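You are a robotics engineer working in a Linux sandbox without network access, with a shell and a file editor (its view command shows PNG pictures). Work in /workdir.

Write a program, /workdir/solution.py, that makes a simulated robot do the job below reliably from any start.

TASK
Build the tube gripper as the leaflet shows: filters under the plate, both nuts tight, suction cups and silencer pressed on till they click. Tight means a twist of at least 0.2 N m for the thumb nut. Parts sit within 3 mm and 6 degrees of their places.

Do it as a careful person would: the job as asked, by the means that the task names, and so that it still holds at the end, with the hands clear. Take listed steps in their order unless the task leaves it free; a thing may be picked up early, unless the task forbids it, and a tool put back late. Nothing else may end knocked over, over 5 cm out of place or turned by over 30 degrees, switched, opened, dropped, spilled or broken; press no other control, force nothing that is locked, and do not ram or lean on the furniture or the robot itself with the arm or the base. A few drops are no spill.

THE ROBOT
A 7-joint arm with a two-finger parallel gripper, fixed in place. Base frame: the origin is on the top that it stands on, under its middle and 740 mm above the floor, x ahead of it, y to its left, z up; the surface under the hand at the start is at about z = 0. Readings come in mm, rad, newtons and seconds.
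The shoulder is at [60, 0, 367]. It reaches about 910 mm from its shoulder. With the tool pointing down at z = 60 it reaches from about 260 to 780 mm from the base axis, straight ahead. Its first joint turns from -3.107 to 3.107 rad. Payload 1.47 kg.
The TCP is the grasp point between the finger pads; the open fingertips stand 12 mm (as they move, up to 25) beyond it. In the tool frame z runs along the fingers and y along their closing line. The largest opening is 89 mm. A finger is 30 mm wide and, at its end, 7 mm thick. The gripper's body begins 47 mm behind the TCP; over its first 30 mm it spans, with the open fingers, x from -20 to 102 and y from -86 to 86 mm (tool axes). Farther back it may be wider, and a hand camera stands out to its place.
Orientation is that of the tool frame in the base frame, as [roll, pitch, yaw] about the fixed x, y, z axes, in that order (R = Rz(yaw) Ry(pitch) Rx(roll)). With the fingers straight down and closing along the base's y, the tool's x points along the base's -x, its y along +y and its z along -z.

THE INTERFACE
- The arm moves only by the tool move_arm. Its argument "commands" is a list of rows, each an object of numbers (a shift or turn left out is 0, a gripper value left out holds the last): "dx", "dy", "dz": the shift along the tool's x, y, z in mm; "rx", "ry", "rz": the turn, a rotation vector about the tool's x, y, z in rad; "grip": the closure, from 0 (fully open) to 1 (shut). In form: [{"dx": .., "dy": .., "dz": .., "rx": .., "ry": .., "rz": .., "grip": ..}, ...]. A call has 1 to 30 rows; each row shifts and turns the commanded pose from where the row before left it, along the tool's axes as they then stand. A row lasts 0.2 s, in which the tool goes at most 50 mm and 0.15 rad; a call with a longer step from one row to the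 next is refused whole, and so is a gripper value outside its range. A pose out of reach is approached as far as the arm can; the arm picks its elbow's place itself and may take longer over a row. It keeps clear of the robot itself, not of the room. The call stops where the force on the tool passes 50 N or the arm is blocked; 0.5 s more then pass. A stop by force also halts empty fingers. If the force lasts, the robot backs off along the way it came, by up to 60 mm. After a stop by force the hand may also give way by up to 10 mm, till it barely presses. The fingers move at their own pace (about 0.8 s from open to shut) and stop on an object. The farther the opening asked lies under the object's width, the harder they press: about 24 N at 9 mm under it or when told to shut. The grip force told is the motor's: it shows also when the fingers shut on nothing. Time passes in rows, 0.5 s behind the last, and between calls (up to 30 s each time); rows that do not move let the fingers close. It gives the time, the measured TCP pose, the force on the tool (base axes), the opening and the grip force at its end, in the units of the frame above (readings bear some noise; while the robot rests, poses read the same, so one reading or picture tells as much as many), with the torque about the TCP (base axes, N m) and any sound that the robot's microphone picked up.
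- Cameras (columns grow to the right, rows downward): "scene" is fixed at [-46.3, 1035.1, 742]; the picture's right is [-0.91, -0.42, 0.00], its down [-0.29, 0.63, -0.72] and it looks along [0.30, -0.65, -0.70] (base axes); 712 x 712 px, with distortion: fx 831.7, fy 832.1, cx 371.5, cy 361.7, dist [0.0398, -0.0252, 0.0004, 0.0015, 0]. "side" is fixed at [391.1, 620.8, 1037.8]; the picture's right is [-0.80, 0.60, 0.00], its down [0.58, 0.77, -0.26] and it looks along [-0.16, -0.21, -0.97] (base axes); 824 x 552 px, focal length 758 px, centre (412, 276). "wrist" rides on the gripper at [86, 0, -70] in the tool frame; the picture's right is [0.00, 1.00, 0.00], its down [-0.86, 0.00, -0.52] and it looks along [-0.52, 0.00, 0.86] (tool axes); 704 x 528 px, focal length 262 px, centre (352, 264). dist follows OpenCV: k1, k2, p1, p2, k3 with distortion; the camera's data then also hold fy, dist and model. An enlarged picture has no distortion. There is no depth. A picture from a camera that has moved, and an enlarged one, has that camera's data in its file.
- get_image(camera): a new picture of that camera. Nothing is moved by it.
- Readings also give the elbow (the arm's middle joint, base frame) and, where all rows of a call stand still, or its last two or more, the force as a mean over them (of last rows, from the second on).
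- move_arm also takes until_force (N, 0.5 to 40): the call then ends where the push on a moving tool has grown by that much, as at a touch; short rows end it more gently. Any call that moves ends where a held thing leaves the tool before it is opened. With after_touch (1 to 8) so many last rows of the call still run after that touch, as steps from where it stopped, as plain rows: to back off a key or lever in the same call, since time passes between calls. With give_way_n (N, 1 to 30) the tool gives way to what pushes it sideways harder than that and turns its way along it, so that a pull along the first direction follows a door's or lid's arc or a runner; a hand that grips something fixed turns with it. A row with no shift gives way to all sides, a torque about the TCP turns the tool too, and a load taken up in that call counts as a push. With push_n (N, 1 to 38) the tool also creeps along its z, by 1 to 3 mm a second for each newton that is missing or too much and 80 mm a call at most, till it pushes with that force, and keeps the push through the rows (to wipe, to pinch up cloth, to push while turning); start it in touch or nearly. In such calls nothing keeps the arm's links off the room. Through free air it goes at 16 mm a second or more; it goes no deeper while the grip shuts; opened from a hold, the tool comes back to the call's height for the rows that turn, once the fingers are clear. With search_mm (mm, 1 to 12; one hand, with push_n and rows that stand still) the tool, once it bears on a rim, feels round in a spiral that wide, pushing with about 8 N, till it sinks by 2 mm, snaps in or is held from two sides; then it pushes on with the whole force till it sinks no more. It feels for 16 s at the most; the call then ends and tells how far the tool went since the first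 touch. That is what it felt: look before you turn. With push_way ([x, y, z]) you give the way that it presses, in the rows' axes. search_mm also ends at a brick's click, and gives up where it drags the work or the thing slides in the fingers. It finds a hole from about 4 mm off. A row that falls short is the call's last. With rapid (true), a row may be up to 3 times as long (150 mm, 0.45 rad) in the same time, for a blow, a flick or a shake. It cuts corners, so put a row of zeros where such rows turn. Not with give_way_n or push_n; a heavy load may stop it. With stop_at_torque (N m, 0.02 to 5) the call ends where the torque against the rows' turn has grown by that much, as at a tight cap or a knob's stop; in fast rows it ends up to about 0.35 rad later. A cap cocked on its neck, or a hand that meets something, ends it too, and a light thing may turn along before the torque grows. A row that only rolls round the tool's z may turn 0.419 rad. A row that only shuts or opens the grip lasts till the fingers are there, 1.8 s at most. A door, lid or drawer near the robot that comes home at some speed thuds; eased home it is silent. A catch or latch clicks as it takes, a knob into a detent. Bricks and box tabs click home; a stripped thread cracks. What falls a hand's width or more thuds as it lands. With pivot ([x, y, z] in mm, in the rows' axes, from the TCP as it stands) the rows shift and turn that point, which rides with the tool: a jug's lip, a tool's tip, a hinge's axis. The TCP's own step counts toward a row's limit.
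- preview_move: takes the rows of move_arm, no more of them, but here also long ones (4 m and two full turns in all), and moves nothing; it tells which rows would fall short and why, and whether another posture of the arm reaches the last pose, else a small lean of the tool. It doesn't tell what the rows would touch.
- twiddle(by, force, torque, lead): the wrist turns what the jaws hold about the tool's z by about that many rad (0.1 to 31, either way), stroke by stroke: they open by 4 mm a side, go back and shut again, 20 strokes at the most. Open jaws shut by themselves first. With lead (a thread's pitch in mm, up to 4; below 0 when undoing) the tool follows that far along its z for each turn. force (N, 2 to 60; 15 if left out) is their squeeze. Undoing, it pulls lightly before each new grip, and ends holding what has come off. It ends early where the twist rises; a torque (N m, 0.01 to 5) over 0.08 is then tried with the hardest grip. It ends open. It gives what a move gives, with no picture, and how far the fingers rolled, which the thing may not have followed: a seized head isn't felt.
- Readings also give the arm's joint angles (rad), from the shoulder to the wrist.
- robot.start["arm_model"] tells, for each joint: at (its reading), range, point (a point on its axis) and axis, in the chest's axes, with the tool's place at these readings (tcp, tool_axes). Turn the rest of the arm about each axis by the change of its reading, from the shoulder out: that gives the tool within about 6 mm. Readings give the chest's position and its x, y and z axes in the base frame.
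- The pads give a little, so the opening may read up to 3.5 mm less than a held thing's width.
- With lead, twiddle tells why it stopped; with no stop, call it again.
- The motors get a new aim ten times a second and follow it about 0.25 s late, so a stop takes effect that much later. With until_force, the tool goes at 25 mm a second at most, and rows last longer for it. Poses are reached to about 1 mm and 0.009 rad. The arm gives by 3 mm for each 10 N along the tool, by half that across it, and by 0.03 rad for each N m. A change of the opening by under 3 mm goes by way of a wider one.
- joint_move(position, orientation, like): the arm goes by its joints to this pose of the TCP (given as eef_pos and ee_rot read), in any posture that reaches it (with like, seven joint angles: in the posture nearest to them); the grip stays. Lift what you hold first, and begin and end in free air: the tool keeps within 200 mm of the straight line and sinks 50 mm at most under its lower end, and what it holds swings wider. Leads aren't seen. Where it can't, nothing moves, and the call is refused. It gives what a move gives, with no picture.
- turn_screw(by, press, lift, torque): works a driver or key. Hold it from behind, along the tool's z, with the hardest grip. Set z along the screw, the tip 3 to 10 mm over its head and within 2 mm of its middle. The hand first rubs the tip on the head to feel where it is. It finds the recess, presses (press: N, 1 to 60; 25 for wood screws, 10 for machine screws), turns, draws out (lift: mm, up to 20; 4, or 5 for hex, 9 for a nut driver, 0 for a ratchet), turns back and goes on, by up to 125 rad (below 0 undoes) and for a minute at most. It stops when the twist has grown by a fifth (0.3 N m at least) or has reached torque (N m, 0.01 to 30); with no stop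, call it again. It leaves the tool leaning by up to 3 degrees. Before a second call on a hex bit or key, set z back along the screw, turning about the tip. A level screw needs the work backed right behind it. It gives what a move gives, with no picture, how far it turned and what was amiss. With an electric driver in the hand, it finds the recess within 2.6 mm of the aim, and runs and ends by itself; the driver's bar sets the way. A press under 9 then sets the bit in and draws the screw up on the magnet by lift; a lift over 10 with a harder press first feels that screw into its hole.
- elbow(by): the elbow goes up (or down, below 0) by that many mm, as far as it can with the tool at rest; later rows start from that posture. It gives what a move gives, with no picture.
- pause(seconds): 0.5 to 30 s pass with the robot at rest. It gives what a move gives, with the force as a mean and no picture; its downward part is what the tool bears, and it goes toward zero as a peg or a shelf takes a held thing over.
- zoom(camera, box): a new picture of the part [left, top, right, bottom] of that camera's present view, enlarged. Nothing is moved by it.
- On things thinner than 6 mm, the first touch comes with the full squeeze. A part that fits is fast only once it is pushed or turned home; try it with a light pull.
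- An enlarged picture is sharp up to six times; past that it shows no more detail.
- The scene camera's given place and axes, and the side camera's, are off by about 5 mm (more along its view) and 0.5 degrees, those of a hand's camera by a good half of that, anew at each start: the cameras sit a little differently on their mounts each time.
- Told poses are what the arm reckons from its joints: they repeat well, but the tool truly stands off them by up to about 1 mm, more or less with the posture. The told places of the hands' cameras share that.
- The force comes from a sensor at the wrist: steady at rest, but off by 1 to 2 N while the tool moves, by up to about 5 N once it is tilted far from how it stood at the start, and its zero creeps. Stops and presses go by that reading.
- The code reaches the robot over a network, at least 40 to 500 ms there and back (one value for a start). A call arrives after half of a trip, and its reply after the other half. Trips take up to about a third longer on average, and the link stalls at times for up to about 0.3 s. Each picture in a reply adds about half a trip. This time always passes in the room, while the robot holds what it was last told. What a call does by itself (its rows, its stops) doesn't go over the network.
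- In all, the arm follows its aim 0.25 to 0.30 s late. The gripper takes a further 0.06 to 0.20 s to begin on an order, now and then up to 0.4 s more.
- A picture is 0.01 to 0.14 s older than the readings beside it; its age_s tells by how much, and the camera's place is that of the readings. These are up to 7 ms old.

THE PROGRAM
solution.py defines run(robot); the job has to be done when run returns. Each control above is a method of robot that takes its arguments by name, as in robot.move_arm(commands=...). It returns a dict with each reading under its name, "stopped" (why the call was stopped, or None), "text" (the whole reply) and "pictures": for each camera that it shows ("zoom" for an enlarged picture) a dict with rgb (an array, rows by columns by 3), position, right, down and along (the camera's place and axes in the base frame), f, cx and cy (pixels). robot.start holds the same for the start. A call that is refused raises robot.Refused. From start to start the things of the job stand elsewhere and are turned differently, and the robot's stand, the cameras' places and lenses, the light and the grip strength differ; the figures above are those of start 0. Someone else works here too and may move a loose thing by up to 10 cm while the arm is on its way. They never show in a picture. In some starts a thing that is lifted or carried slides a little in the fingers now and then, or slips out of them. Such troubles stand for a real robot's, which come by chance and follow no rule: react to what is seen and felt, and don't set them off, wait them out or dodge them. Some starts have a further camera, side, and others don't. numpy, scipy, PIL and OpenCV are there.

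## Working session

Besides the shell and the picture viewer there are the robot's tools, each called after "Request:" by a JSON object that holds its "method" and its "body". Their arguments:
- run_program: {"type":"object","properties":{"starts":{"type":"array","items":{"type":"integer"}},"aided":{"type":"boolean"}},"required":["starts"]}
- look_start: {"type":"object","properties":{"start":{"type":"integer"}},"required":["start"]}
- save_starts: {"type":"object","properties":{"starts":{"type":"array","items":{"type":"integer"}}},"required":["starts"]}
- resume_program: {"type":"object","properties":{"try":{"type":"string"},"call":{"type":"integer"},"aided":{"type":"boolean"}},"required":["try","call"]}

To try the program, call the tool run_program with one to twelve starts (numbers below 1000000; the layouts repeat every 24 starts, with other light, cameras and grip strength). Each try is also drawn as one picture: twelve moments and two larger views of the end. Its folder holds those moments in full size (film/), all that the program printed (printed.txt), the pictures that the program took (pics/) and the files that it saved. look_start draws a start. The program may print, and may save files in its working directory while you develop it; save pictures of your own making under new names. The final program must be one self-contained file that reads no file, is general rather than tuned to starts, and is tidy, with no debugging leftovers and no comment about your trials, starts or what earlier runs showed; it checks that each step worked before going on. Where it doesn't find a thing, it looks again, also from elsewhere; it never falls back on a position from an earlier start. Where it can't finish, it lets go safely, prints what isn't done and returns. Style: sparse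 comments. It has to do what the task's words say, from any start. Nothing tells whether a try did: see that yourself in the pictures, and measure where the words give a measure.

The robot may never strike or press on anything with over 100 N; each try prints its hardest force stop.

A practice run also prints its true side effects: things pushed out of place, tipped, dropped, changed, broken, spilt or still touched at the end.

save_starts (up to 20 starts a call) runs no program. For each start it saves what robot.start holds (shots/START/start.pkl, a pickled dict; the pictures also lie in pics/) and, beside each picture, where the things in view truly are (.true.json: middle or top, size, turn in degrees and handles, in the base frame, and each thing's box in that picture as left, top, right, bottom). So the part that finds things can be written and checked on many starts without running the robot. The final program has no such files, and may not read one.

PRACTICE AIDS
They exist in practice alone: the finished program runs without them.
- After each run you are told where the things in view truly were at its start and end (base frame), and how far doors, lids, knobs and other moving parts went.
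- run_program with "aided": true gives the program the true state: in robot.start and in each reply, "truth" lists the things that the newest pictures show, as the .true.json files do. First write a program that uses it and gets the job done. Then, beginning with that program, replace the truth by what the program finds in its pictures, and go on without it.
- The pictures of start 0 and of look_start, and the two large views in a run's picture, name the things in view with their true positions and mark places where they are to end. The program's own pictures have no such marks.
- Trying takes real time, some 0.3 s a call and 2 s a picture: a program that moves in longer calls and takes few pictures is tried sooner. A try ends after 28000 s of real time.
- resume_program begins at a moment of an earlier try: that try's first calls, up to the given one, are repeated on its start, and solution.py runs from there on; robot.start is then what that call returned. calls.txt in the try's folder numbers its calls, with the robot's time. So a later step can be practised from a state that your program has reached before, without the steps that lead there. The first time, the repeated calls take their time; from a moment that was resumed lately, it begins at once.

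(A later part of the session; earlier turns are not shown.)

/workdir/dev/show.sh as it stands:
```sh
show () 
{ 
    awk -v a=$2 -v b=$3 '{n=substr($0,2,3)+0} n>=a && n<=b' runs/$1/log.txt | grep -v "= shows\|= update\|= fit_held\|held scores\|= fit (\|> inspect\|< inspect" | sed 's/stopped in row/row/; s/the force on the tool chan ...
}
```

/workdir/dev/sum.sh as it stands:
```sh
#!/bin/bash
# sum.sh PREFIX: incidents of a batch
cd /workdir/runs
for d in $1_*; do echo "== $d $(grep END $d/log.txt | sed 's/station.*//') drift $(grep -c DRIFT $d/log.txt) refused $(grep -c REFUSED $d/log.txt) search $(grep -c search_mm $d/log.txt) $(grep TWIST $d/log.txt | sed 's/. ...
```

Request:
{"method": "run_program", "body": {"starts": [60,61,62,63,64,65,66,67,68,69,70,71]}}

```text
start 60: the program ran to its end; ended at 1087 s after 548 calls; force stops 0; side effects: none; picture: runs/032_start60/film.png
truly, at the start (base frame, mm): bronze filter middle [618.0, -167.0, 11.0], turned 130.0 degrees; bronze filter middle [524.0, -115.0, 11.0], turned -36.0 degrees; bronze filter middle [217.0, -325.0, 11.0], turned -84.0 degrees; cup plate middle [768.0, -172.0, 14.0], turned 127.0 degrees; thumb nut middle [186.0, -415.0, 8.0], turned 97.0 degrees; thumb nut middle [-64.0, -369.0, 8.0], turned 158.0 degrees; suction cup middle [335.0, -388.0, 13.0], turned 67.0 degrees; suction cup middle [285.0, -447.0, 13.0], turned -164.0 degrees; suction cup middle [96.0, -150.0, 13.0], turned 49.0 degrees; suction cup middle [215.0, -98.0, 13.0], turned -76.0 degrees; suction cup middle [463.0, -213.0, 13.0], turned 32.0 degrees; suction cup middle [367.0, -106.0, 13.0], turned 93.0 degrees; silencer middle [471.0, -358.0, 21.0], turned 138.0 degrees; leaflet middle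 [358.0, -583.0, 133.0], turned -178.0 degrees
truly, at the end (base frame, mm): bronze filter middle [399.0, -255.0, 51.0], turned 130.0 degrees; bronze filter middle [300.0, -255.0, 51.0], turned -38.0 degrees; bronze filter middle [351.0, -255.0, 51.0], turned -79.0 degrees; cup plate middle [351.0, -256.0, 68.0], turned 0.0 degrees; thumb nut middle [450.0, -255.0, 75.0], turned 75.0 degrees; thumb nut middle [250.0, -255.0, 75.0], turned 170.0 degrees; suction cup middle [301.0, -273.0, 86.0], turned 111.0 degrees; suction cup middle [301.0, -239.0, 86.0], turned 60.0 degrees; suction cup middle [351.0, -239.0, 86.0], turned 51.0 degrees; suction cup middle [401.0, -273.0, 86.0], turned -91.0 degrees; suction cup middle [401.0, -239.0, 86.0], turned -132.0 degrees; suction cup middle [351.0, -273.0, 86.0], turned 47.0 degrees; silencer middle [290.0, -199.0, 55.0], turned -177.0 degrees; leaflet middle [358.0, -583.0, 133.0], turned -178.0 degrees
The tube gripper is built. retries 1

start 61: the program ran to its end; ended at 891 s after 531 calls; force stops 0; side effects: none; picture: runs/032_start61/film.png
truly, at the start (base frame, mm): bronze filter middle [725.0, -206.0, 11.0], turned 64.0 degrees; bronze filter middle [534.0, -155.0, 11.0], turned -2.0 degrees; bronze filter middle [555.0, -448.0, 11.0], turned -119.0 degrees; cup plate middle [602.0, -366.0, 20.0], turned -62.0 degrees; thumb nut middle [-19.0, -299.0, 10.0], turned -103.0 degrees; thumb nut middle [309.0, -463.0, 8.0], turned -68.0 degrees; suction cup middle [249.0, -399.0, 13.0], turned -91.0 degrees; suction cup middle [46.0, -328.0, 19.0], turned -20.0 degrees; suction cup middle [213.0, -327.0, 11.0], turned 89.0 degrees; suction cup middle [342.0, -142.0, 13.0], turned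 -123.0 degrees; suction cup middle [106.0, -319.0, 19.0], turned -65.0 degrees; suction cup middle [-16.0, -145.0, 13.0], turned 108.0 degrees; silencer middle [358.0, -401.0, 21.0], turned -17.0 degrees; leaflet middle [318.0, -605.0, 133.0], turned -179.0 degrees
truly, at the end (base frame, mm): bronze filter middle [350.0, -305.0, 51.0], turned 65.0 degrees; bronze filter middle [300.0, -305.0, 51.0], turned 3.0 degrees; bronze filter middle [400.0, -305.0, 51.0], turned -118.0 degrees; cup plate middle [350.0, -305.0, 68.0], turned 0.0 degrees; thumb nut middle [250.0, -305.0, 75.0], turned -87.0 degrees; thumb nut middle [450.0, -305.0, 75.0], turned -90.0 degrees; suction cup middle [350.0, -322.0, 86.0], turned -75.0 degrees; suction cup middle [300.0, -288.0, 86.0], turned -51.0 degrees; suction cup middle [400.0, -288.0, 86.0], turned -10.0 degrees; suction cup middle [300.0, -322.0, 86.0], turned -153.0 degrees; suction cup middle [350.0, -288.0, 86.0], turned -125.0 degrees; suction cup middle [400.0, -322.0, 86.0], turned 151.0 degrees; silencer middle [290.0, -249.0, 55.0], turned 28.0 degrees; leaflet middle [318.0, -605.0, 133.0], turned -179.0 degrees
The tube gripper is built. retries 0

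start 62: the program ran to its end; ended at 922 s after 527 calls; force stops 0; side effects: none; picture: runs/032_start62/film.png
truly, at the start (base frame, mm): bronze filter middle [746.0, 12.0, 11.0], turned 35.0 degrees; bronze filter middle [446.0, -118.0, 11.0], turned 54.0 degrees; bronze filter middle [478.0, -69.0, 11.0], turned 107.0 degrees; cup plate middle [769.0, -279.0, 32.0], turned -19.0 degrees; thumb nut middle [386.0, -63.0, 8.0], turned 77.0 degrees; thumb nut middle [387.0, -375.0, 8.0], turned 37.0 degrees; suction cup middle [294.0, -59.0, 13.0], turned 142.0 degrees; suction cup middle [517.0, -303.0, 13.0], turned -48.0 degrees; suction cup middle [357.0, -127.0, 13.0], turned -75.0 degrees; suction cup middle [46.0, -175.0, 13.0], turned -3.0 degrees; suction cup middle [216.0, -223.0, 19.0], turned -59.0 degrees; suction cup middle [303.0, -357.0, 13.0], turned 25.0 degrees; silencer middle [324.0, -267.0, 21.0], turned -78.0 degrees; leaflet middle [422.0, -529.0, 133.0], turned 176.0 degrees
truly, at the end (base frame, mm): bronze filter middle [500.0, -205.0, 51.0], turned 32.0 degrees; bronze filter middle [400.0, -205.0, 51.0], turned 49.0 degrees; bronze filter middle [450.0, -205.0, 51.0], turned 78.0 degrees; cup plate middle [451.0, -205.0, 68.0], turned 0.0 degrees; thumb nut middle [550.0, -205.0, 75.0], turned 59.0 degrees; thumb nut middle [350.0, -205.0, 75.0], turned 14.0 degrees; suction cup middle [501.0, -222.0, 86.0], turned -173.0 degrees; suction cup middle [401.0, -222.0, 86.0], turned -32.0 degrees; suction cup middle [501.0, -188.0, 86.0], turned -134.0 degrees; suction cup middle [401.0, -188.0, 86.0], turned -3.0 degrees; suction cup middle [451.0, -188.0, 86.0], turned -134.0 degrees; suction cup middle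 [451.0, -222.0, 86.0], turned 51.0 degrees; silencer middle [390.0, -149.0, 55.0], turned -63.0 degrees; leaflet middle [422.0, -529.0, 133.0], turned 176.0 degrees
The tube gripper is built. retries 1

start 63: the program ran to its end; ended at 902 s after 531 calls; force stops 0; side effects: none; picture: runs/032_start63/film.png
truly, at the start (base frame, mm): bronze filter middle [435.0, 159.0, 11.0], turned 24.0 degrees; bronze filter middle [332.0, -45.0, 11.0], turned -53.0 degrees; bronze filter middle [473.0, 180.0, 11.0], turned -116.0 degrees; cup plate middle [275.0, 276.0, 32.0], turned 22.0 degrees; thumb nut middle [811.0, -163.0, 8.0], turned -60.0 degrees; thumb nut middle [515.0, 94.0, 8.0], turned 156.0 degrees; suction cup middle [618.0, -358.0, 13.0], turned -114.0 degrees; suction cup middle [748.0, -110.0, 13.0], turned 144.0 degrees; suction cup middle [610.0, -56.0, 13.0], turned 121.0 degrees; suction cup middle [316.0, -135.0, 13.0], turned 36.0 degrees; suction cup middle [600.0, -186.0, 19.0], turned -10.0 degrees; suction cup middle [837.0, -230.0, 13.0], turned -166.0 degrees; silencer middle [567.0, 21.0, 21.0], turned 75.0 degrees
truly, at the end (base frame, mm): bronze filter middle [463.0, -32.0, 51.0], turned 28.0 degrees; bronze filter middle [428.0, 2.0, 51.0], turned -57.0 degrees; bronze filter middle [498.0, -67.0, 51.0], turned -118.0 degrees; cup plate middle [464.0, -32.0, 68.0], turned -45.0 degrees; thumb nut middle [392.0, 39.0, 75.0], turned 27.0 degrees; thumb nut middle [534.0, -103.0, 75.0], turned 139.0 degrees; suction cup middle [476.0, -20.0, 86.0], turned -99.0 degrees; suction cup middle [417.0, -9.0, 86.0], turned -7.0 degrees; suction cup middle [452.0, -44.0, 86.0], turned 103.0 degrees; suction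 cup middle [512.0, -55.0, 86.0], turned -39.0 degrees; suction cup middle [441.0, 15.0, 86.0], turned -40.0 degrees; suction cup middle [488.0, -79.0, 86.0], turned 75.0 degrees; silencer middle [466.0, -114.0, 55.0], turned 60.0 degrees; leaflet middle [696.0, 183.0, 133.0], turned -41.0 degrees
The tube gripper is built. retries 0

start 64: the program ran to its end; ended at 831 s after 517 calls; force stops 0; side effects: none; picture: runs/032_start64/film.png
truly, at the start (base frame, mm): bronze filter middle [124.0, 486.0, 11.0], turned -151.0 degrees; bronze filter middle [169.0, 564.0, 11.0], turned -30.0 degrees; bronze filter middle [266.0, 490.0, 11.0], turned -38.0 degrees; cup plate middle [337.0, 554.0, 26.0], turned -86.0 degrees; thumb nut middle [337.0, 98.0, 14.0], turned 157.0 degrees; thumb nut middle [483.0, -38.0, 8.0], turned 100.0 degrees; suction cup middle [375.0, 399.0, 13.0], turned -46.0 degrees; suction cup middle [411.0, 167.0, 13.0], turned 53.0 degrees; suction cup middle [202.0, 276.0, 13.0], turned -164.0 degrees; suction cup middle [394.0, 290.0, 13.0], turned -72.0 degrees; suction cup middle [477.0, 222.0, 13.0], turned -11.0 degrees; suction cup middle [293.0, 29.0, 19.0], turned 84.0 degrees; silencer middle [413.0, 250.0, 21.0], turned 29.0 degrees
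truly, at the end (base frame, mm): bronze filter middle [305.0, 351.0, 51.0], turned -156.0 degrees; bronze filter middle [305.0, 300.0, 51.0], turned -30.0 degrees; bronze filter middle [305.0, 250.0, 51.0], turned -41.0 degrees; cup plate middle [304.0, 300.0, 68.0], turned -90.0 degrees; thumb nut middle [305.0, 200.0, 75.0], turned 142.0 degrees; thumb nut middle [305.0, 400.0, 75.0], turned 85.0 degrees; suction cup middle [321.0, 299.0, 86.0], turned -16.0 degrees; suction cup middle [322.0, 349.0, 86.0], turned 64.0 degrees; suction cup middle [287.0, 300.0, 86.0], turned 77.0 degrees; suction cup middle [287.0, 250.0, 86.0], turned -27.0 degrees; suction cup middle [321.0, 249.0, 86.0], turned 4.0 degrees; suction cup middle [288.0, 350.0, 86.0], turned 83.0 degrees; silencer middle [249.0, 240.0, 55.0], turned 24.0 degrees; leaflet middle [635.0, 333.0, 133.0], turned -92.0 degrees
The tube gripper is built. retries 0

start 65: the program ran to its end; ended at 812 s after 500 calls; force stops 0; side effects: none; picture: runs/032_start65/film.png
truly, at the start (base frame, mm): bronze filter middle [466.0, 573.0, 11.0], turned 111.0 degrees; bronze filter middle [196.0, 302.0, 11.0], turned 4.0 degrees; bronze filter middle [399.0, 194.0, 11.0], turned -52.0 degrees; cup plate middle [252.0, 631.0, 14.0], turned 84.0 degrees; thumb nut middle [291.0, -125.0, 8.0], turned -56.0 degrees; thumb nut middle [233.0, 100.0, 8.0], turned 80.0 degrees; suction cup middle [388.0, -70.0, 19.0], turned 173.0 degrees; suction cup middle [360.0, 361.0, 13.0], turned 97.0 degrees; suction cup middle [434.0, 138.0, 13.0], turned 106.0 degrees; suction cup middle [492.0, 321.0, 13.0], turned -112.0 degrees; suction cup middle [345.0, -156.0, 13.0], turned -83.0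 degrees; suction cup middle [207.0, -43.0, 13.0], turned 89.0 degrees; silencer middle [310.0, -48.0, 27.0], turned -115.0 degrees
truly, at the end (base frame, mm): bronze filter middle [306.0, 251.0, 51.0], turned 60.0 degrees; bronze filter middle [305.0, 200.0, 51.0], turned -48.0 degrees; cup plate middle [306.0, 251.0, 68.0], turned 90.0 degrees; thumb nut middle [305.0, 350.0, 75.0], turned -31.0 degrees; thumb nut middle [305.0, 150.0, 75.0], turned 59.0 degrees; suction cup middle [289.0, 251.0, 86.0], turned -171.0 degrees; suction cup middle [323.0, 251.0, 86.0], turned 68.0 degrees; suction cup middle [289.0, 301.0, 86.0], turned 77.0 degrees; suction cup middle [323.0, 201.0, 86.0], turned -97.0 degrees; suction cup middle [323.0, 301.0, 86.0], turned -83.0 degrees; suction cup middle [289.0, 201.0, 86.0], turned 120.0 degrees; silencer middle [249.0, 190.0, 55.0], turned -100.0 degrees; leaflet middle [645.0, 280.0, 133.0], turned -89.0 degrees
The tube gripper is built. retries 0

start 66: the program ran to its end; ended at 1591 s after 838 calls; force stops 0; side effects: none; picture: runs/032_start66/film.png
truly, at the start (base frame, mm): bronze filter middle [205.0, 618.0, 11.0], turned 148.0 degrees; bronze filter middle [249.0, 478.0, 11.0], turned 74.0 degrees; bronze filter middle [183.0, 289.0, 11.0], turned -7.0 degrees; cup plate middle [272.0, 645.0, 24.0], turned 161.0 degrees; thumb nut middle [356.0, 285.0, 16.0], turned 46.0 degrees; thumb nut middle [308.0, 139.0, 14.0], turned 120.0 degrees; suction cup middle [410.0, 188.0, 13.0], turned -169.0 degrees; suction cup middle [479.0, 196.0, 13.0], turned 15.0 degrees; suction cup middle [197.0, -23.0, 13.0], turned -46.0 degrees; suction cup middle [343.0, 40.0, 19.0], turned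 -112.0 degrees; suction cup middle [237.0, 162.0, 13.0], turned 42.0 degrees; suction cup middle [305.0, -126.0, 13.0], turned -18.0 degrees; silencer middle [341.0, 87.0, 27.0], turned 116.0 degrees; taped parcel middle [625.0, -130.0, 28.0], turned -88.0 degrees; leaflet middle [619.0, 334.0, 133.0], turned -86.0 degrees
truly, at the end (base frame, mm): bronze filter middle [305.0, 301.0, 51.0], turned 155.0 degrees; bronze filter middle [305.0, 251.0, 51.0], turned 66.0 degrees; bronze filter middle [305.0, 350.0, 51.0], turned -19.0 degrees; cup plate middle [306.0, 301.0, 68.0], turned 90.0 degrees; thumb nut middle [305.0, 400.0, 75.0], turned 27.0 degrees; thumb nut middle [305.0, 200.0, 75.0], turned 100.0 degrees; suction cup middle [323.0, 301.0, 86.0], turned -139.0 degrees; suction cup middle [323.0, 251.0, 86.0], turned 29.0 degrees; suction cup middle [289.0, 251.0, 86.0], turned -30.0 degrees; suction cup middle [288.0, 351.0, 86.0], turned -111.0 degrees; suction cup middle [322.0, 351.0, 86.0], turned 72.0 degrees; suction cup middle [289.0, 301.0, 86.0], turned 57.0 degrees; silencer middle [249.0, 240.0, 55.0], turned 116.0 degrees; leaflet middle [619.0, 334.0, 133.0], turned -86.0 degrees; taped parcel middle [625.0, 730.0, 35.0], turned -92.0 degrees
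The tube gripper is built. retries 4

start 67: the program ran to its end; ended at 858 s after 520 calls; force stops 0; side effects: none; picture: runs/032_start67/film.png
truly, at the start (base frame, mm): bronze filter middle [140.0, 536.0, 11.0], turned -110.0 degrees; bronze filter middle [184.0, 556.0, 11.0], turned -100.0 degrees; bronze filter middle [170.0, 358.0, 11.0], turned -112.0 degrees; cup plate middle [306.0, 622.0, 18.0], turned -76.0 degrees; thumb nut middle [301.0, -67.0, 11.0], turned 25.0 degrees; thumb nut middle [317.0, -5.0, 14.0], turned -3.0 degrees; suction cup middle [458.0, 156.0, 13.0], turned -21.0 degrees; suction cup middle [466.0, 35.0, 13.0], turned 9.0 degrees; suction cup middle [340.0, 43.0, 19.0], turned -121.0 degrees; suction cup middle [255.0, 450.0, 13.0], turned -78.0 degrees; suction cup middle [217.0, 285.0, 13.0], turned -53.0 degrees; suction cup middle [396.0, 289.0, 13.0], turned 169.0 degrees; silencer middle [190.0, 238.0, 21.0], turned 116.0 degrees
truly, at the end (base frame, mm): bronze filter middle [305.0, 350.0, 51.0], turned -107.0 degrees; bronze filter middle [305.0, 301.0, 51.0], turned -95.0 degrees; bronze filter middle [304.0, 251.0, 51.0], turned -114.0 degrees; cup plate middle [305.0, 299.0, 68.0], turned -90.0 degrees; thumb nut middle [305.0, 400.0, 75.0], turned 62.0 degrees; thumb nut middle [305.0, 200.0, 75.0], turned -22.0 degrees; suction cup middle [322.0, 299.0, 86.0], turned -81.0 degrees; suction cup middle [323.0, 349.0, 86.0], turned 40.0 degrees; suction cup middle [288.0, 299.0, 86.0], turned -122.0 degrees; suction cup middle [288.0, 249.0, 86.0], turned 162.0 degrees; suction cup middle [289.0, 349.0, 86.0], turned 171.0 degrees; suction cup middle [322.0, 249.0, 86.0], turned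 -176.0 degrees; silencer middle [249.0, 240.0, 55.0], turned 55.0 degrees; leaflet middle [630.0, 286.0, 133.0], turned -88.0 degrees
The tube gripper is built. retries 1

start 68: the program ran to its end; ended at 1107 s after 585 calls; force stops 0; side effects: none; picture: runs/032_start68/film.png
truly, at the start (base frame, mm): bronze filter middle [396.0, 359.0, 11.0], turned 18.0 degrees; bronze filter middle [454.0, 387.0, 11.0], turned -103.0 degrees; bronze filter middle [127.0, 550.0, 11.0], turned 157.0 degrees; cup plate middle [201.0, 485.0, 14.0], turned -18.0 degrees; thumb nut middle [406.0, 253.0, 8.0], turned 106.0 degrees; thumb nut middle [189.0, -12.0, 8.0], turned -104.0 degrees; suction cup middle [482.0, 28.0, 13.0], turned 109.0 degrees; suction cup middle [440.0, 126.0, 13.0], turned -32.0 degrees; suction cup middle [441.0, 181.0, 13.0], turned 143.0 degrees; suction cup middle [205.0, 153.0, 13.0], turned 145.0 degrees; suction cup middle [148.0, 328.0, 13.0], turned 38.0 degrees; suction cup middle [376.0, -119.0, 13.0], turned 126.0 degrees; silencer middle [321.0, 4.0, 27.0], turned 47.0 degrees; leaflet middle [621.0, 280.0, 133.0], turned -97.0 degrees; taped parcel middle [625.0, -130.0, 28.0], turned -88.0 degrees
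truly, at the end (base frame, mm): bronze filter middle [305.0, 299.0, 51.0], turned 16.0 degrees; bronze filter middle [305.0, 251.0, 51.0], turned -99.0 degrees; bronze filter middle [305.0, 350.0, 51.0], turned 157.0 degrees; cup plate middle [306.0, 301.0, 68.0], turned -90.0 degrees; thumb nut middle [305.0, 200.0, 75.0], turned 88.0 degrees; thumb nut middle [305.0, 400.0, 75.0], turned -22.0 degrees; suction cup middle [323.0, 301.0, 86.0], turned 74.0 degrees; suction cup middle [323.0, 251.0, 86.0], turned -93.0 degrees; suction cup middle [289.0, 251.0, 86.0], turned 54.0 degrees; suction cup middle [289.0, 351.0, 86.0], turned 146.0 degrees; suction cup middle [289.0, 301.0, 86.0], turned -56.0 degrees; suction cup middle [323.0, 351.0, 86.0], turned 112.0 degrees; silencer middle [249.0, 240.0, 55.0], turned 47.0 degrees; leaflet middle [621.0, 280.0, 133.0], turned -97.0 degrees; taped parcel middle [625.0, 730.0, 35.0], turned -92.0 degrees
The tube gripper is built. retries 0

start 69: the program ran to its end; ended at 785 s after 498 calls; force stops 0; side effects: none; picture: runs/032_start69/film.png
truly, at the start (base frame, mm): bronze filter middle [487.0, -272.0, 11.0], turned -130.0 degrees; bronze filter middle [379.0, -145.0, 11.0], turned 72.0 degrees; bronze filter middle [232.0, -193.0, 11.0], turned -165.0 degrees; cup plate middle [631.0, -272.0, 14.0], turned 123.0 degrees; thumb nut middle [223.0, -414.0, 8.0], turned -111.0 degrees; thumb nut middle [7.0, -404.0, 14.0], turned -3.0 degrees; suction cup middle [128.0, -369.0, 13.0], turned -121.0 degrees; suction cup middle [67.0, -204.0, 13.0], turned 7.0 degrees; suction cup middle [-135.0, -279.0, 13.0], turned 90.0 degrees; suction cup middle [253.0, -478.0, 13.0], turned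 146.0 degrees; suction cup middle [-57.0, -351.0, 19.0], turned -83.0 degrees; suction cup middle [155.0, -465.0, 13.0], turned -31.0 degrees; silencer middle [0.0, -344.0, 27.0], turned 90.0 degrees; leaflet middle [220.0, -638.0, 133.0], turned -176.0 degrees
truly, at the end (base frame, mm): bronze filter middle [200.0, -304.0, 51.0], turned -148.0 degrees; bronze filter middle [250.0, -305.0, 51.0], turned 69.0 degrees; bronze filter middle [300.0, -306.0, 51.0], turned -162.0 degrees; cup plate middle [250.0, -305.0, 68.0], turned 180.0 degrees; thumb nut middle [350.0, -305.0, 75.0], turned -132.0 degrees; thumb nut middle [150.0, -305.0, 75.0], turned -16.0 degrees; suction cup middle [200.0, -322.0, 86.0], turned -105.0 degrees; suction cup middle [300.0, -322.0, 86.0], turned 53.0 degrees; suction cup middle [250.0, -288.0, 86.0], turned 149.0 degrees; suction cup middle [200.0, -288.0, 86.0], turned 85.0 degrees; suction cup middle [300.0, -288.0, 86.0], turned -68.0 degrees; suction cup middle [250.0, -322.0, 86.0], turned 28.0 degrees; silencer middle [190.0, -249.0, 55.0], turned 135.0 degrees; leaflet middle [220.0, -638.0, 133.0], turned -176.0 degrees
The tube gripper is built. retries 0

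start 70: the program ran to its end; ended at 2663 s after 1357 calls; force stops 0; side effects: none; picture: runs/032_start70/film.png
truly, at the start (base frame, mm): bronze filter middle [538.0, 31.0, 11.0], turned -150.0 degrees; bronze filter middle [305.0, -58.0, 11.0], turned 180.0 degrees; bronze filter middle [505.0, 114.0, 11.0], turned 20.0 degrees; cup plate middle [296.0, 257.0, 32.0], turned 136.0 degrees; thumb nut middle [613.0, 19.0, 8.0], turned 13.0 degrees; thumb nut middle [753.0, -190.0, 14.0], turned -134.0 degrees; suction cup middle [704.0, -80.0, 13.0], turned -79.0 degrees; suction cup middle [554.0, -354.0, 13.0], turned 49.0 degrees; suction cup middle [507.0, -4.0, 21.0], turned -167.0 degrees; suction cup middle [399.0, -140.0, 13.0], turned -88.0 degrees; suction cup middle [517.0, -167.0, 13.0], turned -66.0 degrees; suction cup middle [716.0, -366.0, 13.0], turned 56.0 degrees; silencer middle [374.0, -197.0, 21.0], turned -127.0 degrees; leaflet middle [650.0, 191.0, 133.0], turned -46.0 degrees
truly, at the end (base frame, mm): bronze filter middle [499.0, -67.0, 51.0], turned -146.0 degrees; bronze filter middle [428.0, 4.0, 51.0], turned -176.0 degrees; bronze filter middle [463.0, -32.0, 51.0], turned 27.0 degrees; cup plate middle [464.0, -32.0, 68.0], turned 135.0 degrees; thumb nut middle [392.0, 39.0, 75.0], turned -6.0 degrees; thumb nut middle [534.0, -103.0, 75.0], turned -138.0 degrees; suction cup middle [511.0, -56.0, 86.0], turned -34.0 degrees; suction cup middle [487.0, -80.0, 86.0], turned 34.0 degrees; suction cup middle [416.0, -9.0, 86.0], turned -167.0 degrees; suction cup middle [476.0, -20.0, 86.0], turned -117.0 degrees; suction cup middle [440.0, 15.0, 86.0], turned -51.0 degrees; suction cup middle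 [452.0, -44.0, 86.0], turned -19.0 degrees; silencer middle [466.0, -114.0, 55.0], turned -172.0 degrees
Not done: silencer retries 14

start 71: the program ran to its end; ended at 1149 s after 653 calls; force stops 0; side effects: none; picture: runs/032_start71/film.png
truly, at the start (base frame, mm): bronze filter middle [142.0, 438.0, 11.0], turned -87.0 degrees; bronze filter middle [210.0, 641.0, 11.0], turned 27.0 degrees; bronze filter middle [228.0, 439.0, 11.0], turned 87.0 degrees; cup plate middle [99.0, 688.0, 14.0], turned -43.0 degrees; thumb nut middle [434.0, 172.0, 8.0], turned -22.0 degrees; thumb nut middle [325.0, 4.0, 14.0], turned -10.0 degrees; suction cup middle [397.0, 287.0, 13.0], turned -82.0 degrees; suction cup middle [141.0, 370.0, 13.0], turned -42.0 degrees; suction cup middle [447.0, 277.0, 13.0], turned 98.0 degrees; suction cup middle [422.0, 113.0, 13.0], turned 36.0 degrees; suction cup middle [302.0, 90.0, 19.0], turned 124.0 degrees; suction cup middle [154.0, 54.0, 13.0], turned 132.0 degrees; silencer middle [348.0, -79.0, 21.0], turned 51.0 degrees
truly, at the end (base frame, mm): bronze filter middle [255.0, 349.0, 51.0], turned -99.0 degrees; bronze filter middle [255.0, 250.0, 51.0], turned 27.0 degrees; bronze filter middle [254.0, 300.0, 51.0], turned 94.0 degrees; cup plate middle [255.0, 301.0, 68.0], turned -90.0 degrees; thumb nut middle [255.0, 200.0, 75.0], turned -40.0 degrees; thumb nut middle [255.0, 400.0, 75.0], turned -28.0 degrees; suction cup middle [272.0, 351.0, 86.0], turned -28.0 degrees; suction cup middle [238.0, 351.0, 86.0], turned -147.0 degrees; suction cup middle [272.0, 301.0, 86.0], turned 98.0 degrees; suction cup middle [272.0, 251.0, 86.0], turned 6.0 degrees; suction cup middle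 [238.0, 251.0, 86.0], turned 108.0 degrees; suction cup middle [238.0, 301.0, 86.0], turned 117.0 degrees; silencer middle [199.0, 240.0, 55.0], turned 66.0 degrees; leaflet middle [595.0, 327.0, 133.0], turned -89.0 degrees
The tube gripper is built. retries 2
```

```bash
cd /workdir; dev/sum.sh 032; grep -h TWIST runs/032_start6[0-5]/log.txt | cut -c1-200
```

```text
== 032_start60 [536  1087] END done 13 real 957 cpu 38  drift 12 refused 12 search 1  0.32 grip 27.8  0.28 grip 28.1 
[ 44 94] the filter has moved.
== 032_start61 [531   891] END done 13 real 825 cpu 47  drift 0 refused 0 search 0  0.34 grip 27.9  0.3 grip 27.9 
== 032_start62 [527   922] END done 13 real 870 cpu 43  drift 0 refused 0 search 0  0.36 grip 28.4  0.3 grip 28.0 
[123 213] the thumb nut has moved.
== 032_start63 [530   902] END done 13 real 837 cpu 43  drift 0 refused 1 search 0  0.28 grip 27.9  0.31 grip 27.8 
== 032_start64 [517   831] END done 13 real 775 cpu 33  drift 0 refused 0 search 0  0.28 grip 20.6  0.32 grip 20.8 
== 032_start65 [500   812] END done 13 real 769 cpu 35  drift 0 refused 0 search 0  0.32 grip 28.1  0.35 grip 27.8 
== 032_start66 [838  1590] END done 13 real 1430 cpu 67  drift 0 refused 0 search 1  0.33 grip 28.2  0.29 grip 27.9 
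[295 582] no thumb nut was found.
[370 725] no thumb nut was found.
[437 855] no thumb nut was found.
[526 1022] no thumb nut was found.
== 032_start67 [520   858] END done 13 real 795 cpu 37  drift 0 refused 0 search 0  0.3 grip 27.5  0.33 grip 27.9 
[ 36 68] the filter was missed.
== 032_start68 [585  1106] END done 13 real 964 cpu 45  drift 0 refused 0 search 1  0.29 grip 28.0  0.36 grip 28.3 
== 032_start69 [498   785] END done 13 real 777 cpu 33  drift 34 refused 0 search 0  0.28 grip 28.0  0.38 grip 27.7 
== 032_start70 [1357  2662] END done 12 real 2226 cpu 85  drift 4 refused 0 search 0  0.3 grip 27.7  0.32 grip 28.3 
[245 498] the thumb nut was missed.
[534 1045] the silencer does not sit right.
[615 1200] no silencer was found.
[692 1347] no silencer was found.
[770 1497] no silencer was found.
[839 1634] no silencer was found.
[915 1784] no silencer was found.
[990 1934] no silencer was found.
[1063 2079] no silencer was found.
[1139 2229] no silencer was found.
[1212 2375] no silencer was found.
[1282 2515] no silencer was found.
[1356 2659] no silencer was found.
[1356 2659] Stopped: the silencer could not be fitted.
[1357 2662] Not done: silencer
== 032_start71 [653  1149] END done 13 real 1083 cpu 133  drift 0 refused 0 search 0  0.35 grip 27.6  0.29 grip 28.0 
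[478 821] the arm was stopped: the held thing left the tool
[491 840] the suction cup cannot be gripped where it is.
[250   530]     TWIST 0.32 grip 27.8 steps [0.09, 0.17, 0.31]
[363   776]     TWIST 0.28 grip 28.1 steps [0.06, 0.18, 0.21, 0.22, 0.25]
[226   392]     TWIST 0.34 grip 27.9 steps [0.08, 0.17, 0.21, 0.33]
[339   599]     TWIST 0.3 grip 27.9 steps [0.23, 0.28]
[243   440]     TWIST 0.36 grip 28.4 steps [0.07, 0.09, 0.1, 0.18, 0.24, 0.27, 0.38]
[358   656]     TWIST 0.3 grip 28.0 steps [-0.01, 0.1, 0.14, 0.12, 0.13, 0.32]
[224   398]     TWIST 0.28 grip 27.9 steps [0.09, 0.16, 0.19, 0.29]
[338   614]     TWIST 0.31 grip 27.8 steps [-0.01, 0.04, 0.07, 0.13, 0.19, 0.23, 0.31]
[224   378]     TWIST 0.28 grip 20.6 steps [0.04, 0.05, 0.1, 0.15, 0.24, 0.27]
[339   587]     TWIST 0.32 grip 20.8 steps [0.15, 0.23, 0.3]
[227   386]     TWIST 0.32 grip 28.1 steps [0.11, 0.11, 0.25, 0.2, 0.33]
[338   587]     TWIST 0.35 grip 27.8 steps [0.12, 0.06, 0.2, 0.25, 0.36]
```

```bash
cd /workdir; awk '{n=substr($0,2,3)+0} n>=505 && n<=560' runs/032_start70/log.txt | sed 's/  */ /g' | cut -c1-230 | head -120
```

```text
[505 998] move_arm {'until_force': 10} p [421.7, -3.7, 105.1] F [0.7, -1.2, 0.6] w 21.6 snap stopped in row 9: the force on the tool changed by as much as was asked; the commanded pose now lies on the row's line, as far along as t
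[506 1000] move_arm {} p [421.5, -2.9, 104.8] F [0.6, -1.0, 0.0] w 36.4 
[508 1002] > verify (<seat suction cup (50, 17, 86)>, (pic508))
[508 1002] = shows (pic508, suction cup, [415.6 -9.1 86. ]/0.0, list68, 1.80) -> 1.00 
[508 1002] < verify -> True 
[508 1002] > fill (<seat silencer (-60, 56, 55)>)
[508 1002] > inspect (<silencer [ 376.1 -198. 23.8]/6.8 q0.62>)
[509 1004] move_arm {} p [420.7, -3.3, 149.9] F [0.4, -0.8, -0.2] w 88.4 
[513 1010] = fit (silencer, (pic511, pic513), ([ 376.1 -198. 23.8]/0.0, [ 376.1 -198. 23.8]/180.0, [ 376.1 -198. 23.8]/90.0, [ 376.1 -198. 23.8]/90.0, [ 376.1 -198. 23.8]/90.0, [ 376.1 -198. 23.8]/90.0), (5, 5, 4, 0.35, 0.35, 0.35
[513 1010] = shows (pic511, silencer, [ 374.4 -197.9 20.9]/0.1, list68) -> 1.00 
[513 1010] = shows (pic513, silencer, [ 374.4 -197.9 20.9]/0.1, list68) -> 0.98 
[513 1010] = update ((pic511, pic513), [ 374.4 -197.9 20.9], 85) -> None 
[513 1010] loose <silencer [538.7 -71.7 13.4]/43.5 q0.46> <silencer [744.2 -14.2 23.1]/21.0 q0.36> <silencer [ 374.4 -197.9 20.9]/0.0 q1.00>
[513 1010] < inspect -> True 
[513 1010] = grasp (<silencer [ 374.4 -197.9 20.9]/0.0 q1.00>, array(24, 4, 4)) -> ([ 374.4 -200.3 44.3]/170.0, 30, 0.54) 
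[513 1010] > pick (<silencer [ 374.4 -197.9 20.9]/0.0 q1.00>, [ 374.4 -200.3 44.3]/170.0, 30)
[514 1013] move_arm {} p [359.0, -254.9, 118.7] F [0.5, -0.7, 0.2] w 30.0 
[519 1018] = shows (pic519, silencer, [ 374.4 -197.9 20.9]/0.0, list68, 2.20) -> 1.00 
[520 1022] move_arm {'until_force': 4} p [375.0, -200.7, 44.4] F [0.8, -0.5, 0.5] w 30.0 
[521 1023] move_arm {} p [374.9, -200.5, 44.2] F [1.0, -0.2, 0.4] w 16.0 
[522 1026] move_arm {'until_force': 12} p [375.2, -208.5, 88.4] F [0.9, -0.4, 0.3] w 15.6 
[522 1026] > insert (<seat silencer (-60, 56, 55)>)
[524 1028] held scores [82. 82.] [ 1.4 -0.3 23.6]/170.1 [ 1.1 -0.4 23.9]/169.8
[524 1028] = fit_held (silencer, pic524, [ 1.5 0. 23.4]/170.0, list68) -> [ 1.4 -0.3 23.6]/170.1 
[526 1034] move_arm {'until_force': 15} p [464.1, -116.2, 78.2] F [-4.2, 1.0, 11.0] w 15.6 snap 
[527 1036] move_arm {} p [464.1, -116.2, 78.2] F [0.9, -0.5, 0.4] w 29.6 
[529 1037] > verify (<seat silencer (-60, 56, 55)>, (pic529))
[529 1037] = shows (pic529, silencer, [ 466. -114.4 55. ]/0.0, list68, 1.80) -> 0.66 
[534 1045] = shows (pic532, silencer, [ 466. -114.4 55. ]/0.0, list68, 1.80) -> 0.51 
[534 1045] = shows (pic534, silencer, [ 466. -114.4 55. ]/0.0, list68, 1.80) -> 0.81 
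[534 1045] = fit (silencer, (pic532, pic534), ([ 466. -114.4 55. ]/0.0, [ 466. -114.4 55. ]/180.0, [ 466. -114.4 55. ]/90.0, [ 466. -114.4 55. ]/90.0, [ 466. -114.4 55. ]/90.0, [ 466. -114.4 55. ]/90.0), (5, 5, 4, 0.35, 0.35, 0.35
[534 1045] = shows (pic532, silencer, [ 465.3 -114.2 59.9]/176.3, list68) -> 0.49 
[534 1045] = shows (pic534, silencer, [ 465.3 -114.2 59.9]/176.3, list68) -> 0.96 
[534 1045] < verify -> False 
[534 1045] PRINT Trying again: the silencer does not sit right.
[534 1045] > recover ()
[535 1047] move_arm {} p [511.1, -152.9, 150.2] F [0.5, -0.6, -0.1] w 88.4 
[536 1050] move_arm {'until_force': 15} p [511.2, -152.6, 195.6] F [0.7, -0.6, -0.1] w 88.4 
[536 1050] > look_round ([ 511.2 -152.6 195.6])
[542 1059] = update ((pic538, pic540, pic542), [ 511.2 -152.6 195.6], 220) -> None 
[542 1059] loose <silencer [538.7 -71.7 13.4]/43.5 q0.46> <silencer [744.2 -14.2 23.1]/21.0 q0.36>
[542 1059] > inspect (<silencer [538.7 -71.7 13.4]/43.5 q0.46>)
[546 1064] = fit (silencer, (pic544, pic546), ([538.7 -71.7 13.4]/0.0, [538.7 -71.7 13.4]/180.0, [538.7 -71.7 13.4]/90.0, [538.7 -71.7 13.4]/90.0, [538.7 -71.7 13.4]/90.0, [538.7 -71.7 13.4]/90.0), (5, 5, 4, 0.35, 0.35, 0.35), lis
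[546 1064] = shows (pic544, silencer, [530.1 -71.8 5.4]/89.8, list66) -> 0.97 
[546 1064] = shows (pic546, silencer, [530.1 -71.8 5.4]/89.8, list66) -> 0.55 
[546 1064] = update ((pic544, pic546), [538.7 -71.7 13.4], 85) -> None 
[546 1064] loose <silencer [744.2 -14.2 23.1]/21.0 q0.36>
[546 1064] < inspect -> False 
[546 1064] > inspect (<silencer [744.2 -14.2 23.1]/21.0 q0.36>)
[551 1075] = fit (silencer, (pic548, pic551), ([744.2 -14.2 23.1]/0.0, [744.2 -14.2 23.1]/180.0, [744.2 -14.2 23.1]/90.0, [744.2 -14.2 23.1]/90.0, [744.2 -14.2 23.1]/90.0, [744.2 -14.2 23.1]/90.0), (5, 5, 4, 0.35, 0.35, 0.35), lis
[551 1075] = shows (pic548, silencer, [741.6 -8.6 20.8]/161.1, list64) -> 0.27 
[551 1075] = shows (pic551, silencer, [741.6 -8.6 20.8]/161.1, list64) -> None 
[551 1075] = update ((pic548, pic551), [744.2 -14.2 23.1], 85) -> None 
[551 1075] loose 
[551 1075] < inspect -> False 
[551 1075] > survey ()
```

```bash
cd /workdir; source dev/show.sh; show 032_start66 225 300 260 | head -120
```

```text
[226 450] POSTURE off [-25. 0. 25. -0. -4. 0. 3.]
[227 450] loose <suction cup [481.2 197.3 13.5]/4.5 q0.99> <suction cup [411.9 188.3 13.6]/3.6 q0.99> <suction cup [238.3 161.4 13.3]/3.1 q0.97> <suction cup [198.5 -24.2 14.1]/1.0 q0.96> <suction cup [ 306.6 -126.4 13.9]/4.1 q0.96> <suction cup [344.9 39.6 19
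[227 450] > survey ()
[245 482] loose <suction cup [481.2 197.3 13.5]/4.5 q0.99> <suction cup [411.9 188.3 13.6]/3.6 q0.99> <suction cup [238.3 161.4 13.3]/3.1 q0.97> <suction cup [198.5 -24.2 14.1]/1.0 q0.96> <suction cup [ 306.6 -126.4 13.9]/4.1 q0.96> <suction cup [344.9 39.6 19
[249 489] loose <suction cup [481.2 197.3 13.5]/4.5 q0.99> <suction cup [411.9 188.3 13.6]/3.6 q0.99> <suction cup [238.3 161.4 13.3]/3.1 q0.97> <suction cup [198.5 -24.2 14.1]/1.0 q0.96> <suction cup [ 306.6 -126.4 13.9]/4.1 q0.96> <suction cup [344.9 39.6 19
[249 489] > survey ()
[267 525] loose <suction cup [481.2 197.3 13.5]/4.5 q0.99> <suction cup [411.9 188.3 13.6]/3.6 q0.99> <suction cup [238.3 161.4 13.3]/3.1 q0.97> <suction cup [198.5 -24.2 14.1]/1.0 q0.96> <suction cup [ 306.6 -126.4 13.9]/4.1 q0.96> <suction cup [344.9 39.6 19
[270 533] move_arm {'until_force': 6} p [326.4, -259.2, 182.1] F [-0.7, -0.1, 0.4] w 88.8 
[273 540] loose <suction cup [481.2 197.3 13.5]/4.5 q0.99> <suction cup [411.9 188.3 13.6]/3.6 q0.99> <suction cup [238.3 161.4 13.3]/3.1 q0.97> <suction cup [198.5 -24.2 14.1]/1.0 q0.96> <suction cup [ 306.6 -126.4 13.9]/4.1 q0.96> <suction cup [344.9 39.6 19
[277 547] loose <suction cup [481.2 197.3 13.5]/4.5 q0.99> <suction cup [411.9 188.3 13.6]/3.6 q0.99> <suction cup [238.3 161.4 13.3]/3.1 q0.97> <suction cup [198.5 -24.2 14.1]/1.0 q0.96> <suction cup [ 306.6 -126.4 13.9]/4.1 q0.96> <suction cup [344.9 39.6 19
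[277 547] > survey ()
[295 582] loose <suction cup [481.2 197.3 13.5]/4.5 q0.99> <suction cup [411.9 188.3 13.6]/3.6 q0.99> <suction cup [238.3 161.4 13.3]/3.1 q0.97> <suction cup [198.5 -24.2 14.1]/1.0 q0.96> <suction cup [ 306.6 -126.4 13.9]/4.1 q0.96> <suction cup [344.9 39.6 19
[295 582] PRINT Trying again: no thumb nut was found.
[295 582] > recover ()
[296 585] move_arm {} p [307.8, -75.5, 272.3] F [-0.6, 0.0, 0.4] w 88.8 
[297 587] move_arm {'until_force': 15} p [308.1, -74.9, 317.4] F [-0.7, -0.3, 0.5] w 88.8 
[297 587] > look_round ([308.1 -74.9 317.4])
```

```bash
cd /workdir; ls runs/032_start70/pics | sed -n 1,5p; ls runs/032_start70/pics | wc -l; cat dev/lib.py; grep -n "thumb nut" runs/032_start66/log.txt | grep -v "loose" | sed 's/  */ /g; s/(\[.*\(([0-9]\)/\1/' | cut -c1-250 | head -70
```

```text
000_scene.json
000_scene.png
000_side.json
000_side.png
000_wrist.json
942
import pickle,sys,time,json,glob
for f in sorted(glob.glob('/workdir/src/[1-5]*.py')): exec(compile(open(f).read(),f,'exec'))
np.set_printoptions(precision=2,suppress=True,linewidth=200)
def draw(p,pts,col=(0,0,255),im=None,gamma=.75):
    im=(255*(p.rgb[...,::-1]/255.)**gamma).astype(np.uint8).copy() if im is None else im
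    for u in p.project(pts): cv2.circle(im,tuple(np.round(np.clip(u,-2000,2000)*16).astype(int)),24,col,-1,cv2.LINE_AA,4)
    return im
def mont(ims,cols,sc=1,name='tmp/m.png'):
    ims=[cv2.resize(i,None,fx=sc,fy=sc,interpolation=cv2.INTER_AREA) for i in ims]
    while len(ims)%cols: ims.append(ims[0]*0)
    cv2.imwrite(name,np.vstack([np.hstack(ims[i:i+cols]) for i in range(0,len(ims),cols)]))
def hand_at(l): return moved(finger_solids(l['opening'])+body_solids(l['opening']),l['tool'])
for f in sorted(glob.glob('/workdir/src/6*.py')): exec(compile(open(f).read(),f,'exec'))
def heavy(v,run):
    if isinstance(v,tuple) and v[0]=='pic':
        p=Picture.__new__(Picture); p.__dict__.update(v[1]); p.hand=heavy(v[2],run)
        order=[int(l.split()[0]) for l in open(run+'/calls.txt') if l.split()[-1] in ('zoom','get_image')]; files=sorted((f for f in glob.glob(run+'/pics/*.png') if '/000_' not in f),key=lambda f:int(f.split('/')[-1].split('_')[0]))
        p.rgb=cv2.imread(files[order.index(p.n)])[...,::-1].copy(); return p
    if isinstance(v,tuple) and v[0]=='solid': return Solid(*v[1:])
    if isinstance(v,tuple) and v[0]=='shape': return {s.name:s for s in SHAPES}[v[1]]
    if isinstance(v,tuple) and v[0]=='part': return Part({s.name:s for s in SHAPES}[v[1]],v[2],v[3])
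    if isinstance(v,list): return [heavy(x,run) for x in v]
    return v
def recs(run,name=None,n=None):
    d=pickle.load(open(run+'/log.pkl','rb'))
    for k,nm,a,r in d['rec']:
        if (name is None or nm==name) and (n is None or k==n): yield (k,nm,a,r) if nm=='truth' else (k,nm,heavy(a,run),heavy(r,run))
def overlay(p,sh,T,label='',im=None,col=(0,0,255)):
    pts,n,cnt=(v[0] for v in sh.outline(T[None],p.eye)); im=draw(p,pts[cnt],col,im); im=draw(p,face_lines(sh.lines,T,p.eye)[0],(0,255,255),im)
    if label: im=cv2.resize(im,(704,528)); cv2.putText(im,label,(10,40),0,1.2,(0,255,255),2)
    return im
def log(*a): print(*a)
def brief(v): return f'{v[:3,3]}/{np.degrees(angle_between(v[:3,2],Z)):.1f}'
101:[111 206] > fill (<seat thumb nut (-100, 0, 75.5)>)
102:[111 206] > inspect (<thumb nut [309.4 137.6 13. ]/9.8 q0.80>)
104:[116 214] = fit (thumb nut, (pic114, pic116), (5, 5, 4, 0.35, 0.35, 0.35), list62) -> ([308.7 139.2 13.6]/0.5, 0.92) 
106:[116 214] = shows (pic114, thumb nut, [308.7 139.2 13.6]/0.5, list62) -> 0.90 
107:[116 214] = shows (pic116, thumb nut, [308.7 139.2 13.6]/0.5, list62) -> 0.98 
111:[116 214] = grasp (<thumb nut [308.7 139.2 13.6]/0.0 q1.00>, array(24, 4, 4)) -> ([307.9 137.7 35. ]/170.0, 41.60, 2.06) 
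112:[116 214] > pick (<thumb nut [308.7 139.2 13.6]/0.0 q1.00>, [307.9 137.7 35. ]/170.0, 41.60)
114:[123 226] = shows (pic123, thumb nut, [308.7 139.2 13.6]/0.0, list62, 2.20) -> 0.97 
118:[126 233] > insert (<seat thumb nut (-100, 0, 75.5)>)
120:[130 237] = fit_held (thumb nut, pic130, [ 5.2 0. 21.2]/170.2, list62) -> [ 4.9 0.1 20.8]/171.2 
124:[135 252] > tighten (<seat thumb nut (-100, 0, 75.5)>)
170:[222 443] > verify (<seat thumb nut (-100, 0, 75.5)>, (pic222))
171:[222 443] = shows (pic222, thumb nut, [306.3 200.2 75.5]/0.0, list62, 1.80) -> 1.00 
173:[222 443] > fill (<seat thumb nut (100, 0, 75.5)>)
177:[227 450] = fit (thumb nut, (pic225, pic227), (5, 5, 4, 0.35, 0.35, 0.35), list62) -> ([345.9 82.4 39.4]/100.2, 0.50) 
188:[249 489] = fit (thumb nut, (pic247, pic249), (5, 5, 4, 0.35, 0.35, 0.35), list64) -> ([358.8 282.8 21.1]/112.2, 0.17) 
190:[249 489] = shows (pic247, thumb nut, [358.8 282.8 21.1]/112.2, list64) -> 0.92 
191:[249 489] = shows (pic249, thumb nut, [358.8 282.8 21.1]/112.2, list64) -> 0.72 
198:[267 525] > inspect (<thumb nut [ 285.6 -301.9 26.2]/36.9 q0.35>)
200:[273 540] = fit (thumb nut, (pic269, pic273), (5, 5, 4, 0.35, 0.35, 0.35), list66) -> ([ 280.4 -315.1 37.5]/94.1, 0.13) 
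202:[273 540] = shows (pic269, thumb nut, [ 280.4 -315.1 37.5]/94.1, list66) -> 0.16 
203:[273 540] = shows (pic273, thumb nut, [ 280.4 -315.1 37.5]/94.1, list66) -> 0.00 
208:[277 547] = fit (thumb nut, (pic275, pic277), (5, 5, 4, 0.35, 0.35, 0.35), list64) -> ([336.4 220.7 23.3]/73.4, 0.18) 
218:[295 582] PRINT Trying again: no thumb nut was found.
229:[326 638] = fit (thumb nut, (pic324, pic326), (5, 5, 4, 0.35, 0.35, 0.35), list64) -> ([365.8 273.2 16.1]/69.7, 0.14) 
231:[326 638] = shows (pic324, thumb nut, [365.8 273.2 16.1]/69.7, list64) -> 0.88 
232:[326 638] = shows (pic326, thumb nut, [365.8 273.2 16.1]/69.7, list64) -> 0.50 
239:[344 672] > inspect (<thumb nut [ 268.9 -295.4 28.9]/36.9 q0.36>)
240:[348 679] = fit (thumb nut, (pic346, pic348), (5, 5, 4, 0.35, 0.35, 0.35), list66) -> ([ 266.2 -306.2 41.9]/71.1, 0.20) 
242:[348 679] = shows (pic346, thumb nut, [ 266.2 -306.2 41.9]/71.1, list66) -> 0.00 
243:[348 679] = shows (pic348, thumb nut, [ 266.2 -306.2 41.9]/71.1, list66) -> 0.18 
247:[348 679] > inspect (<thumb nut [325.8 210.8 3.2]/69.9 q0.33>)
248:[352 687] = fit (thumb nut, (pic350, pic352), (5, 5, 4, 0.35, 0.35, 0.35), list64) -> ([322.7 217.5 -0.7]/96.9, 0.18) 
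258:[370 725] PRINT Trying again: no thumb nut was found.
269:[401 781] = fit (thumb nut, (pic399, pic401), (5, 5, 4, 0.35, 0.35, 0.35), list64) -> ([363.3 278.6 6.3]/67.7, 0.09) 
282:[437 855] PRINT Trying again: no thumb nut was found.
289:[445 870] > inspect (<thumb nut [357.8 284.6 15.3]/2.8 q0.35>)
290:[449 876] = fit (thumb nut, (pic447, pic449), (5, 5, 4, 0.35, 0.35, 0.35), list64) -> ([357.1 284.9 15.3]/0.9, 0.29) 
292:[449 876] = shows (pic447, thumb nut, [357.1 284.9 15.3]/0.9, list64) -> None 
293:[449 876] = shows (pic449, thumb nut, [357.1 284.9 15.3]/0.9, list64) -> 0.94 
300:[467 908] > inspect (<thumb nut [357.1 284.7 15.5]/4.7 q0.37>)
301:[471 916] = fit (thumb nut, (pic469, pic471), (5, 5, 4, 0.35, 0.35, 0.35), list66) -> ([357.9 282.3 19.8]/117.1, 0.22) 
303:[471 916] = shows (pic469, thumb nut, [357.9 282.3 19.8]/117.1, list66) -> 0.89 
304:[471 916] = shows (pic471, thumb nut, [357.9 282.3 19.8]/117.1, list66) -> 1.00 
309:[476 923] = fit (thumb nut, (pic474, pic476), (5, 5, 4, 0.35, 0.35, 0.35), list64) -> ([537.6 564.7 30.8]/82.6, 0.22) 
311:[476 923] = shows (pic474, thumb nut, [537.6 564.7 30.8]/82.6, list64) -> None 
312:[476 923] = shows (pic476, thumb nut, [537.6 564.7 30.8]/82.6, list64) -> 0.64 
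319:[482 932] > inspect (<thumb nut [427.3 650.9 2.3]/92.0 q0.33>)
320:[486 940] = fit (thumb nut, (pic484, pic486), (5, 5, 4, 0.35, 0.35, 0.35), list66) -> ([417.6 647.9 8.9]/122.5, 0.19) 
327:[486 940] > inspect (<thumb nut [427.2 616.1 2.8]/92.3 q0.33>)
328:[490 950] = fit (thumb nut, (pic488, pic490), (5, 5, 4, 0.35, 0.35, 0.35), list64) -> ([416.1 610.1 0.9]/85.5, 0.21) 
341:[526 1022] PRINT Trying again: no thumb nut was found.
351:[553 1070] > inspect (<thumb nut [359.6 285. 14.6]/96.6 q0.56>)
352:[557 1077] = fit (thumb nut, (pic555, pic557), (5, 5, 4, 0.35, 0.35, 0.35), list64) -> ([357.1 284.2 15.6]/1.5, 0.33) 
354:[557 1077] = shows (pic555, thumb nut, [357.1 284.2 15.6]/1.5, list64) -> 0.86 
355:[557 1077] = shows (pic557, thumb nut, [357.1 284.2 15.6]/1.5, list64) -> None 
359:[557 1077] = grasp (<thumb nut [357.1 284.2 15.6]/0.0 q1.00>, array(24, 4, 4)) -> ([365.2 284.2 35.3]/170.0, 41.60, 1.11) 
360:[557 1077] > pick (<thumb nut [357.1 284.2 15.6]/0.0 q1.00>, [365.2 284.2 35.3]/170.0, 41.60)
362:[560 1082] = shows (pic560, thumb nut, [357.1 284.2 15.6]/0.0, list64, 2.20) -> None 
366:[563 1090] > insert (<seat thumb nut (100, 0, 75.5)>)
368:[567 1095] = fit_held (thumb nut, pic567, [-4.7 0. 20.7]/170.1, list64) -> [-4.9 -0.2 20.7]/170.5 
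371:[573 1106] > tighten (<seat thumb nut (100, 0, 75.5)>)
417:[658 1289] > verify (<seat thumb nut (100, 0, 75.5)>, (pic658))
418:[658 1289] = shows (pic658, thumb nut, [305.4 400.2 75.5]/0.0, list64, 1.80) -> 0.96 
589:[833 1581] > verify (<seat thumb nut (-100, 0, 75.5)>, (pic831, pic833))
590:[833 1581] = shows (pic831, thumb nut, [306.3 200.2 75.5]/0.0, list64, 1.80) -> 1.00 
591:[833 1581] = shows (pic833, thumb nut, [306.3 200.2 75.5]/0.0, list64, 1.80) -> 0.83 
593:[833 1581] > verify (<seat thumb nut (100, 0, 75.5)>, (pic831, pic833))
594:[833 1581] = shows (pic831, thumb nut, [305.4 400.2 75.5]/0.0, list64, 1.80) -> 0.82 
595:[833 1581] = shows (pic833, thumb nut, [305.4 400.2 75.5]/0.0, list64, 1.80) -> 0.79 
```

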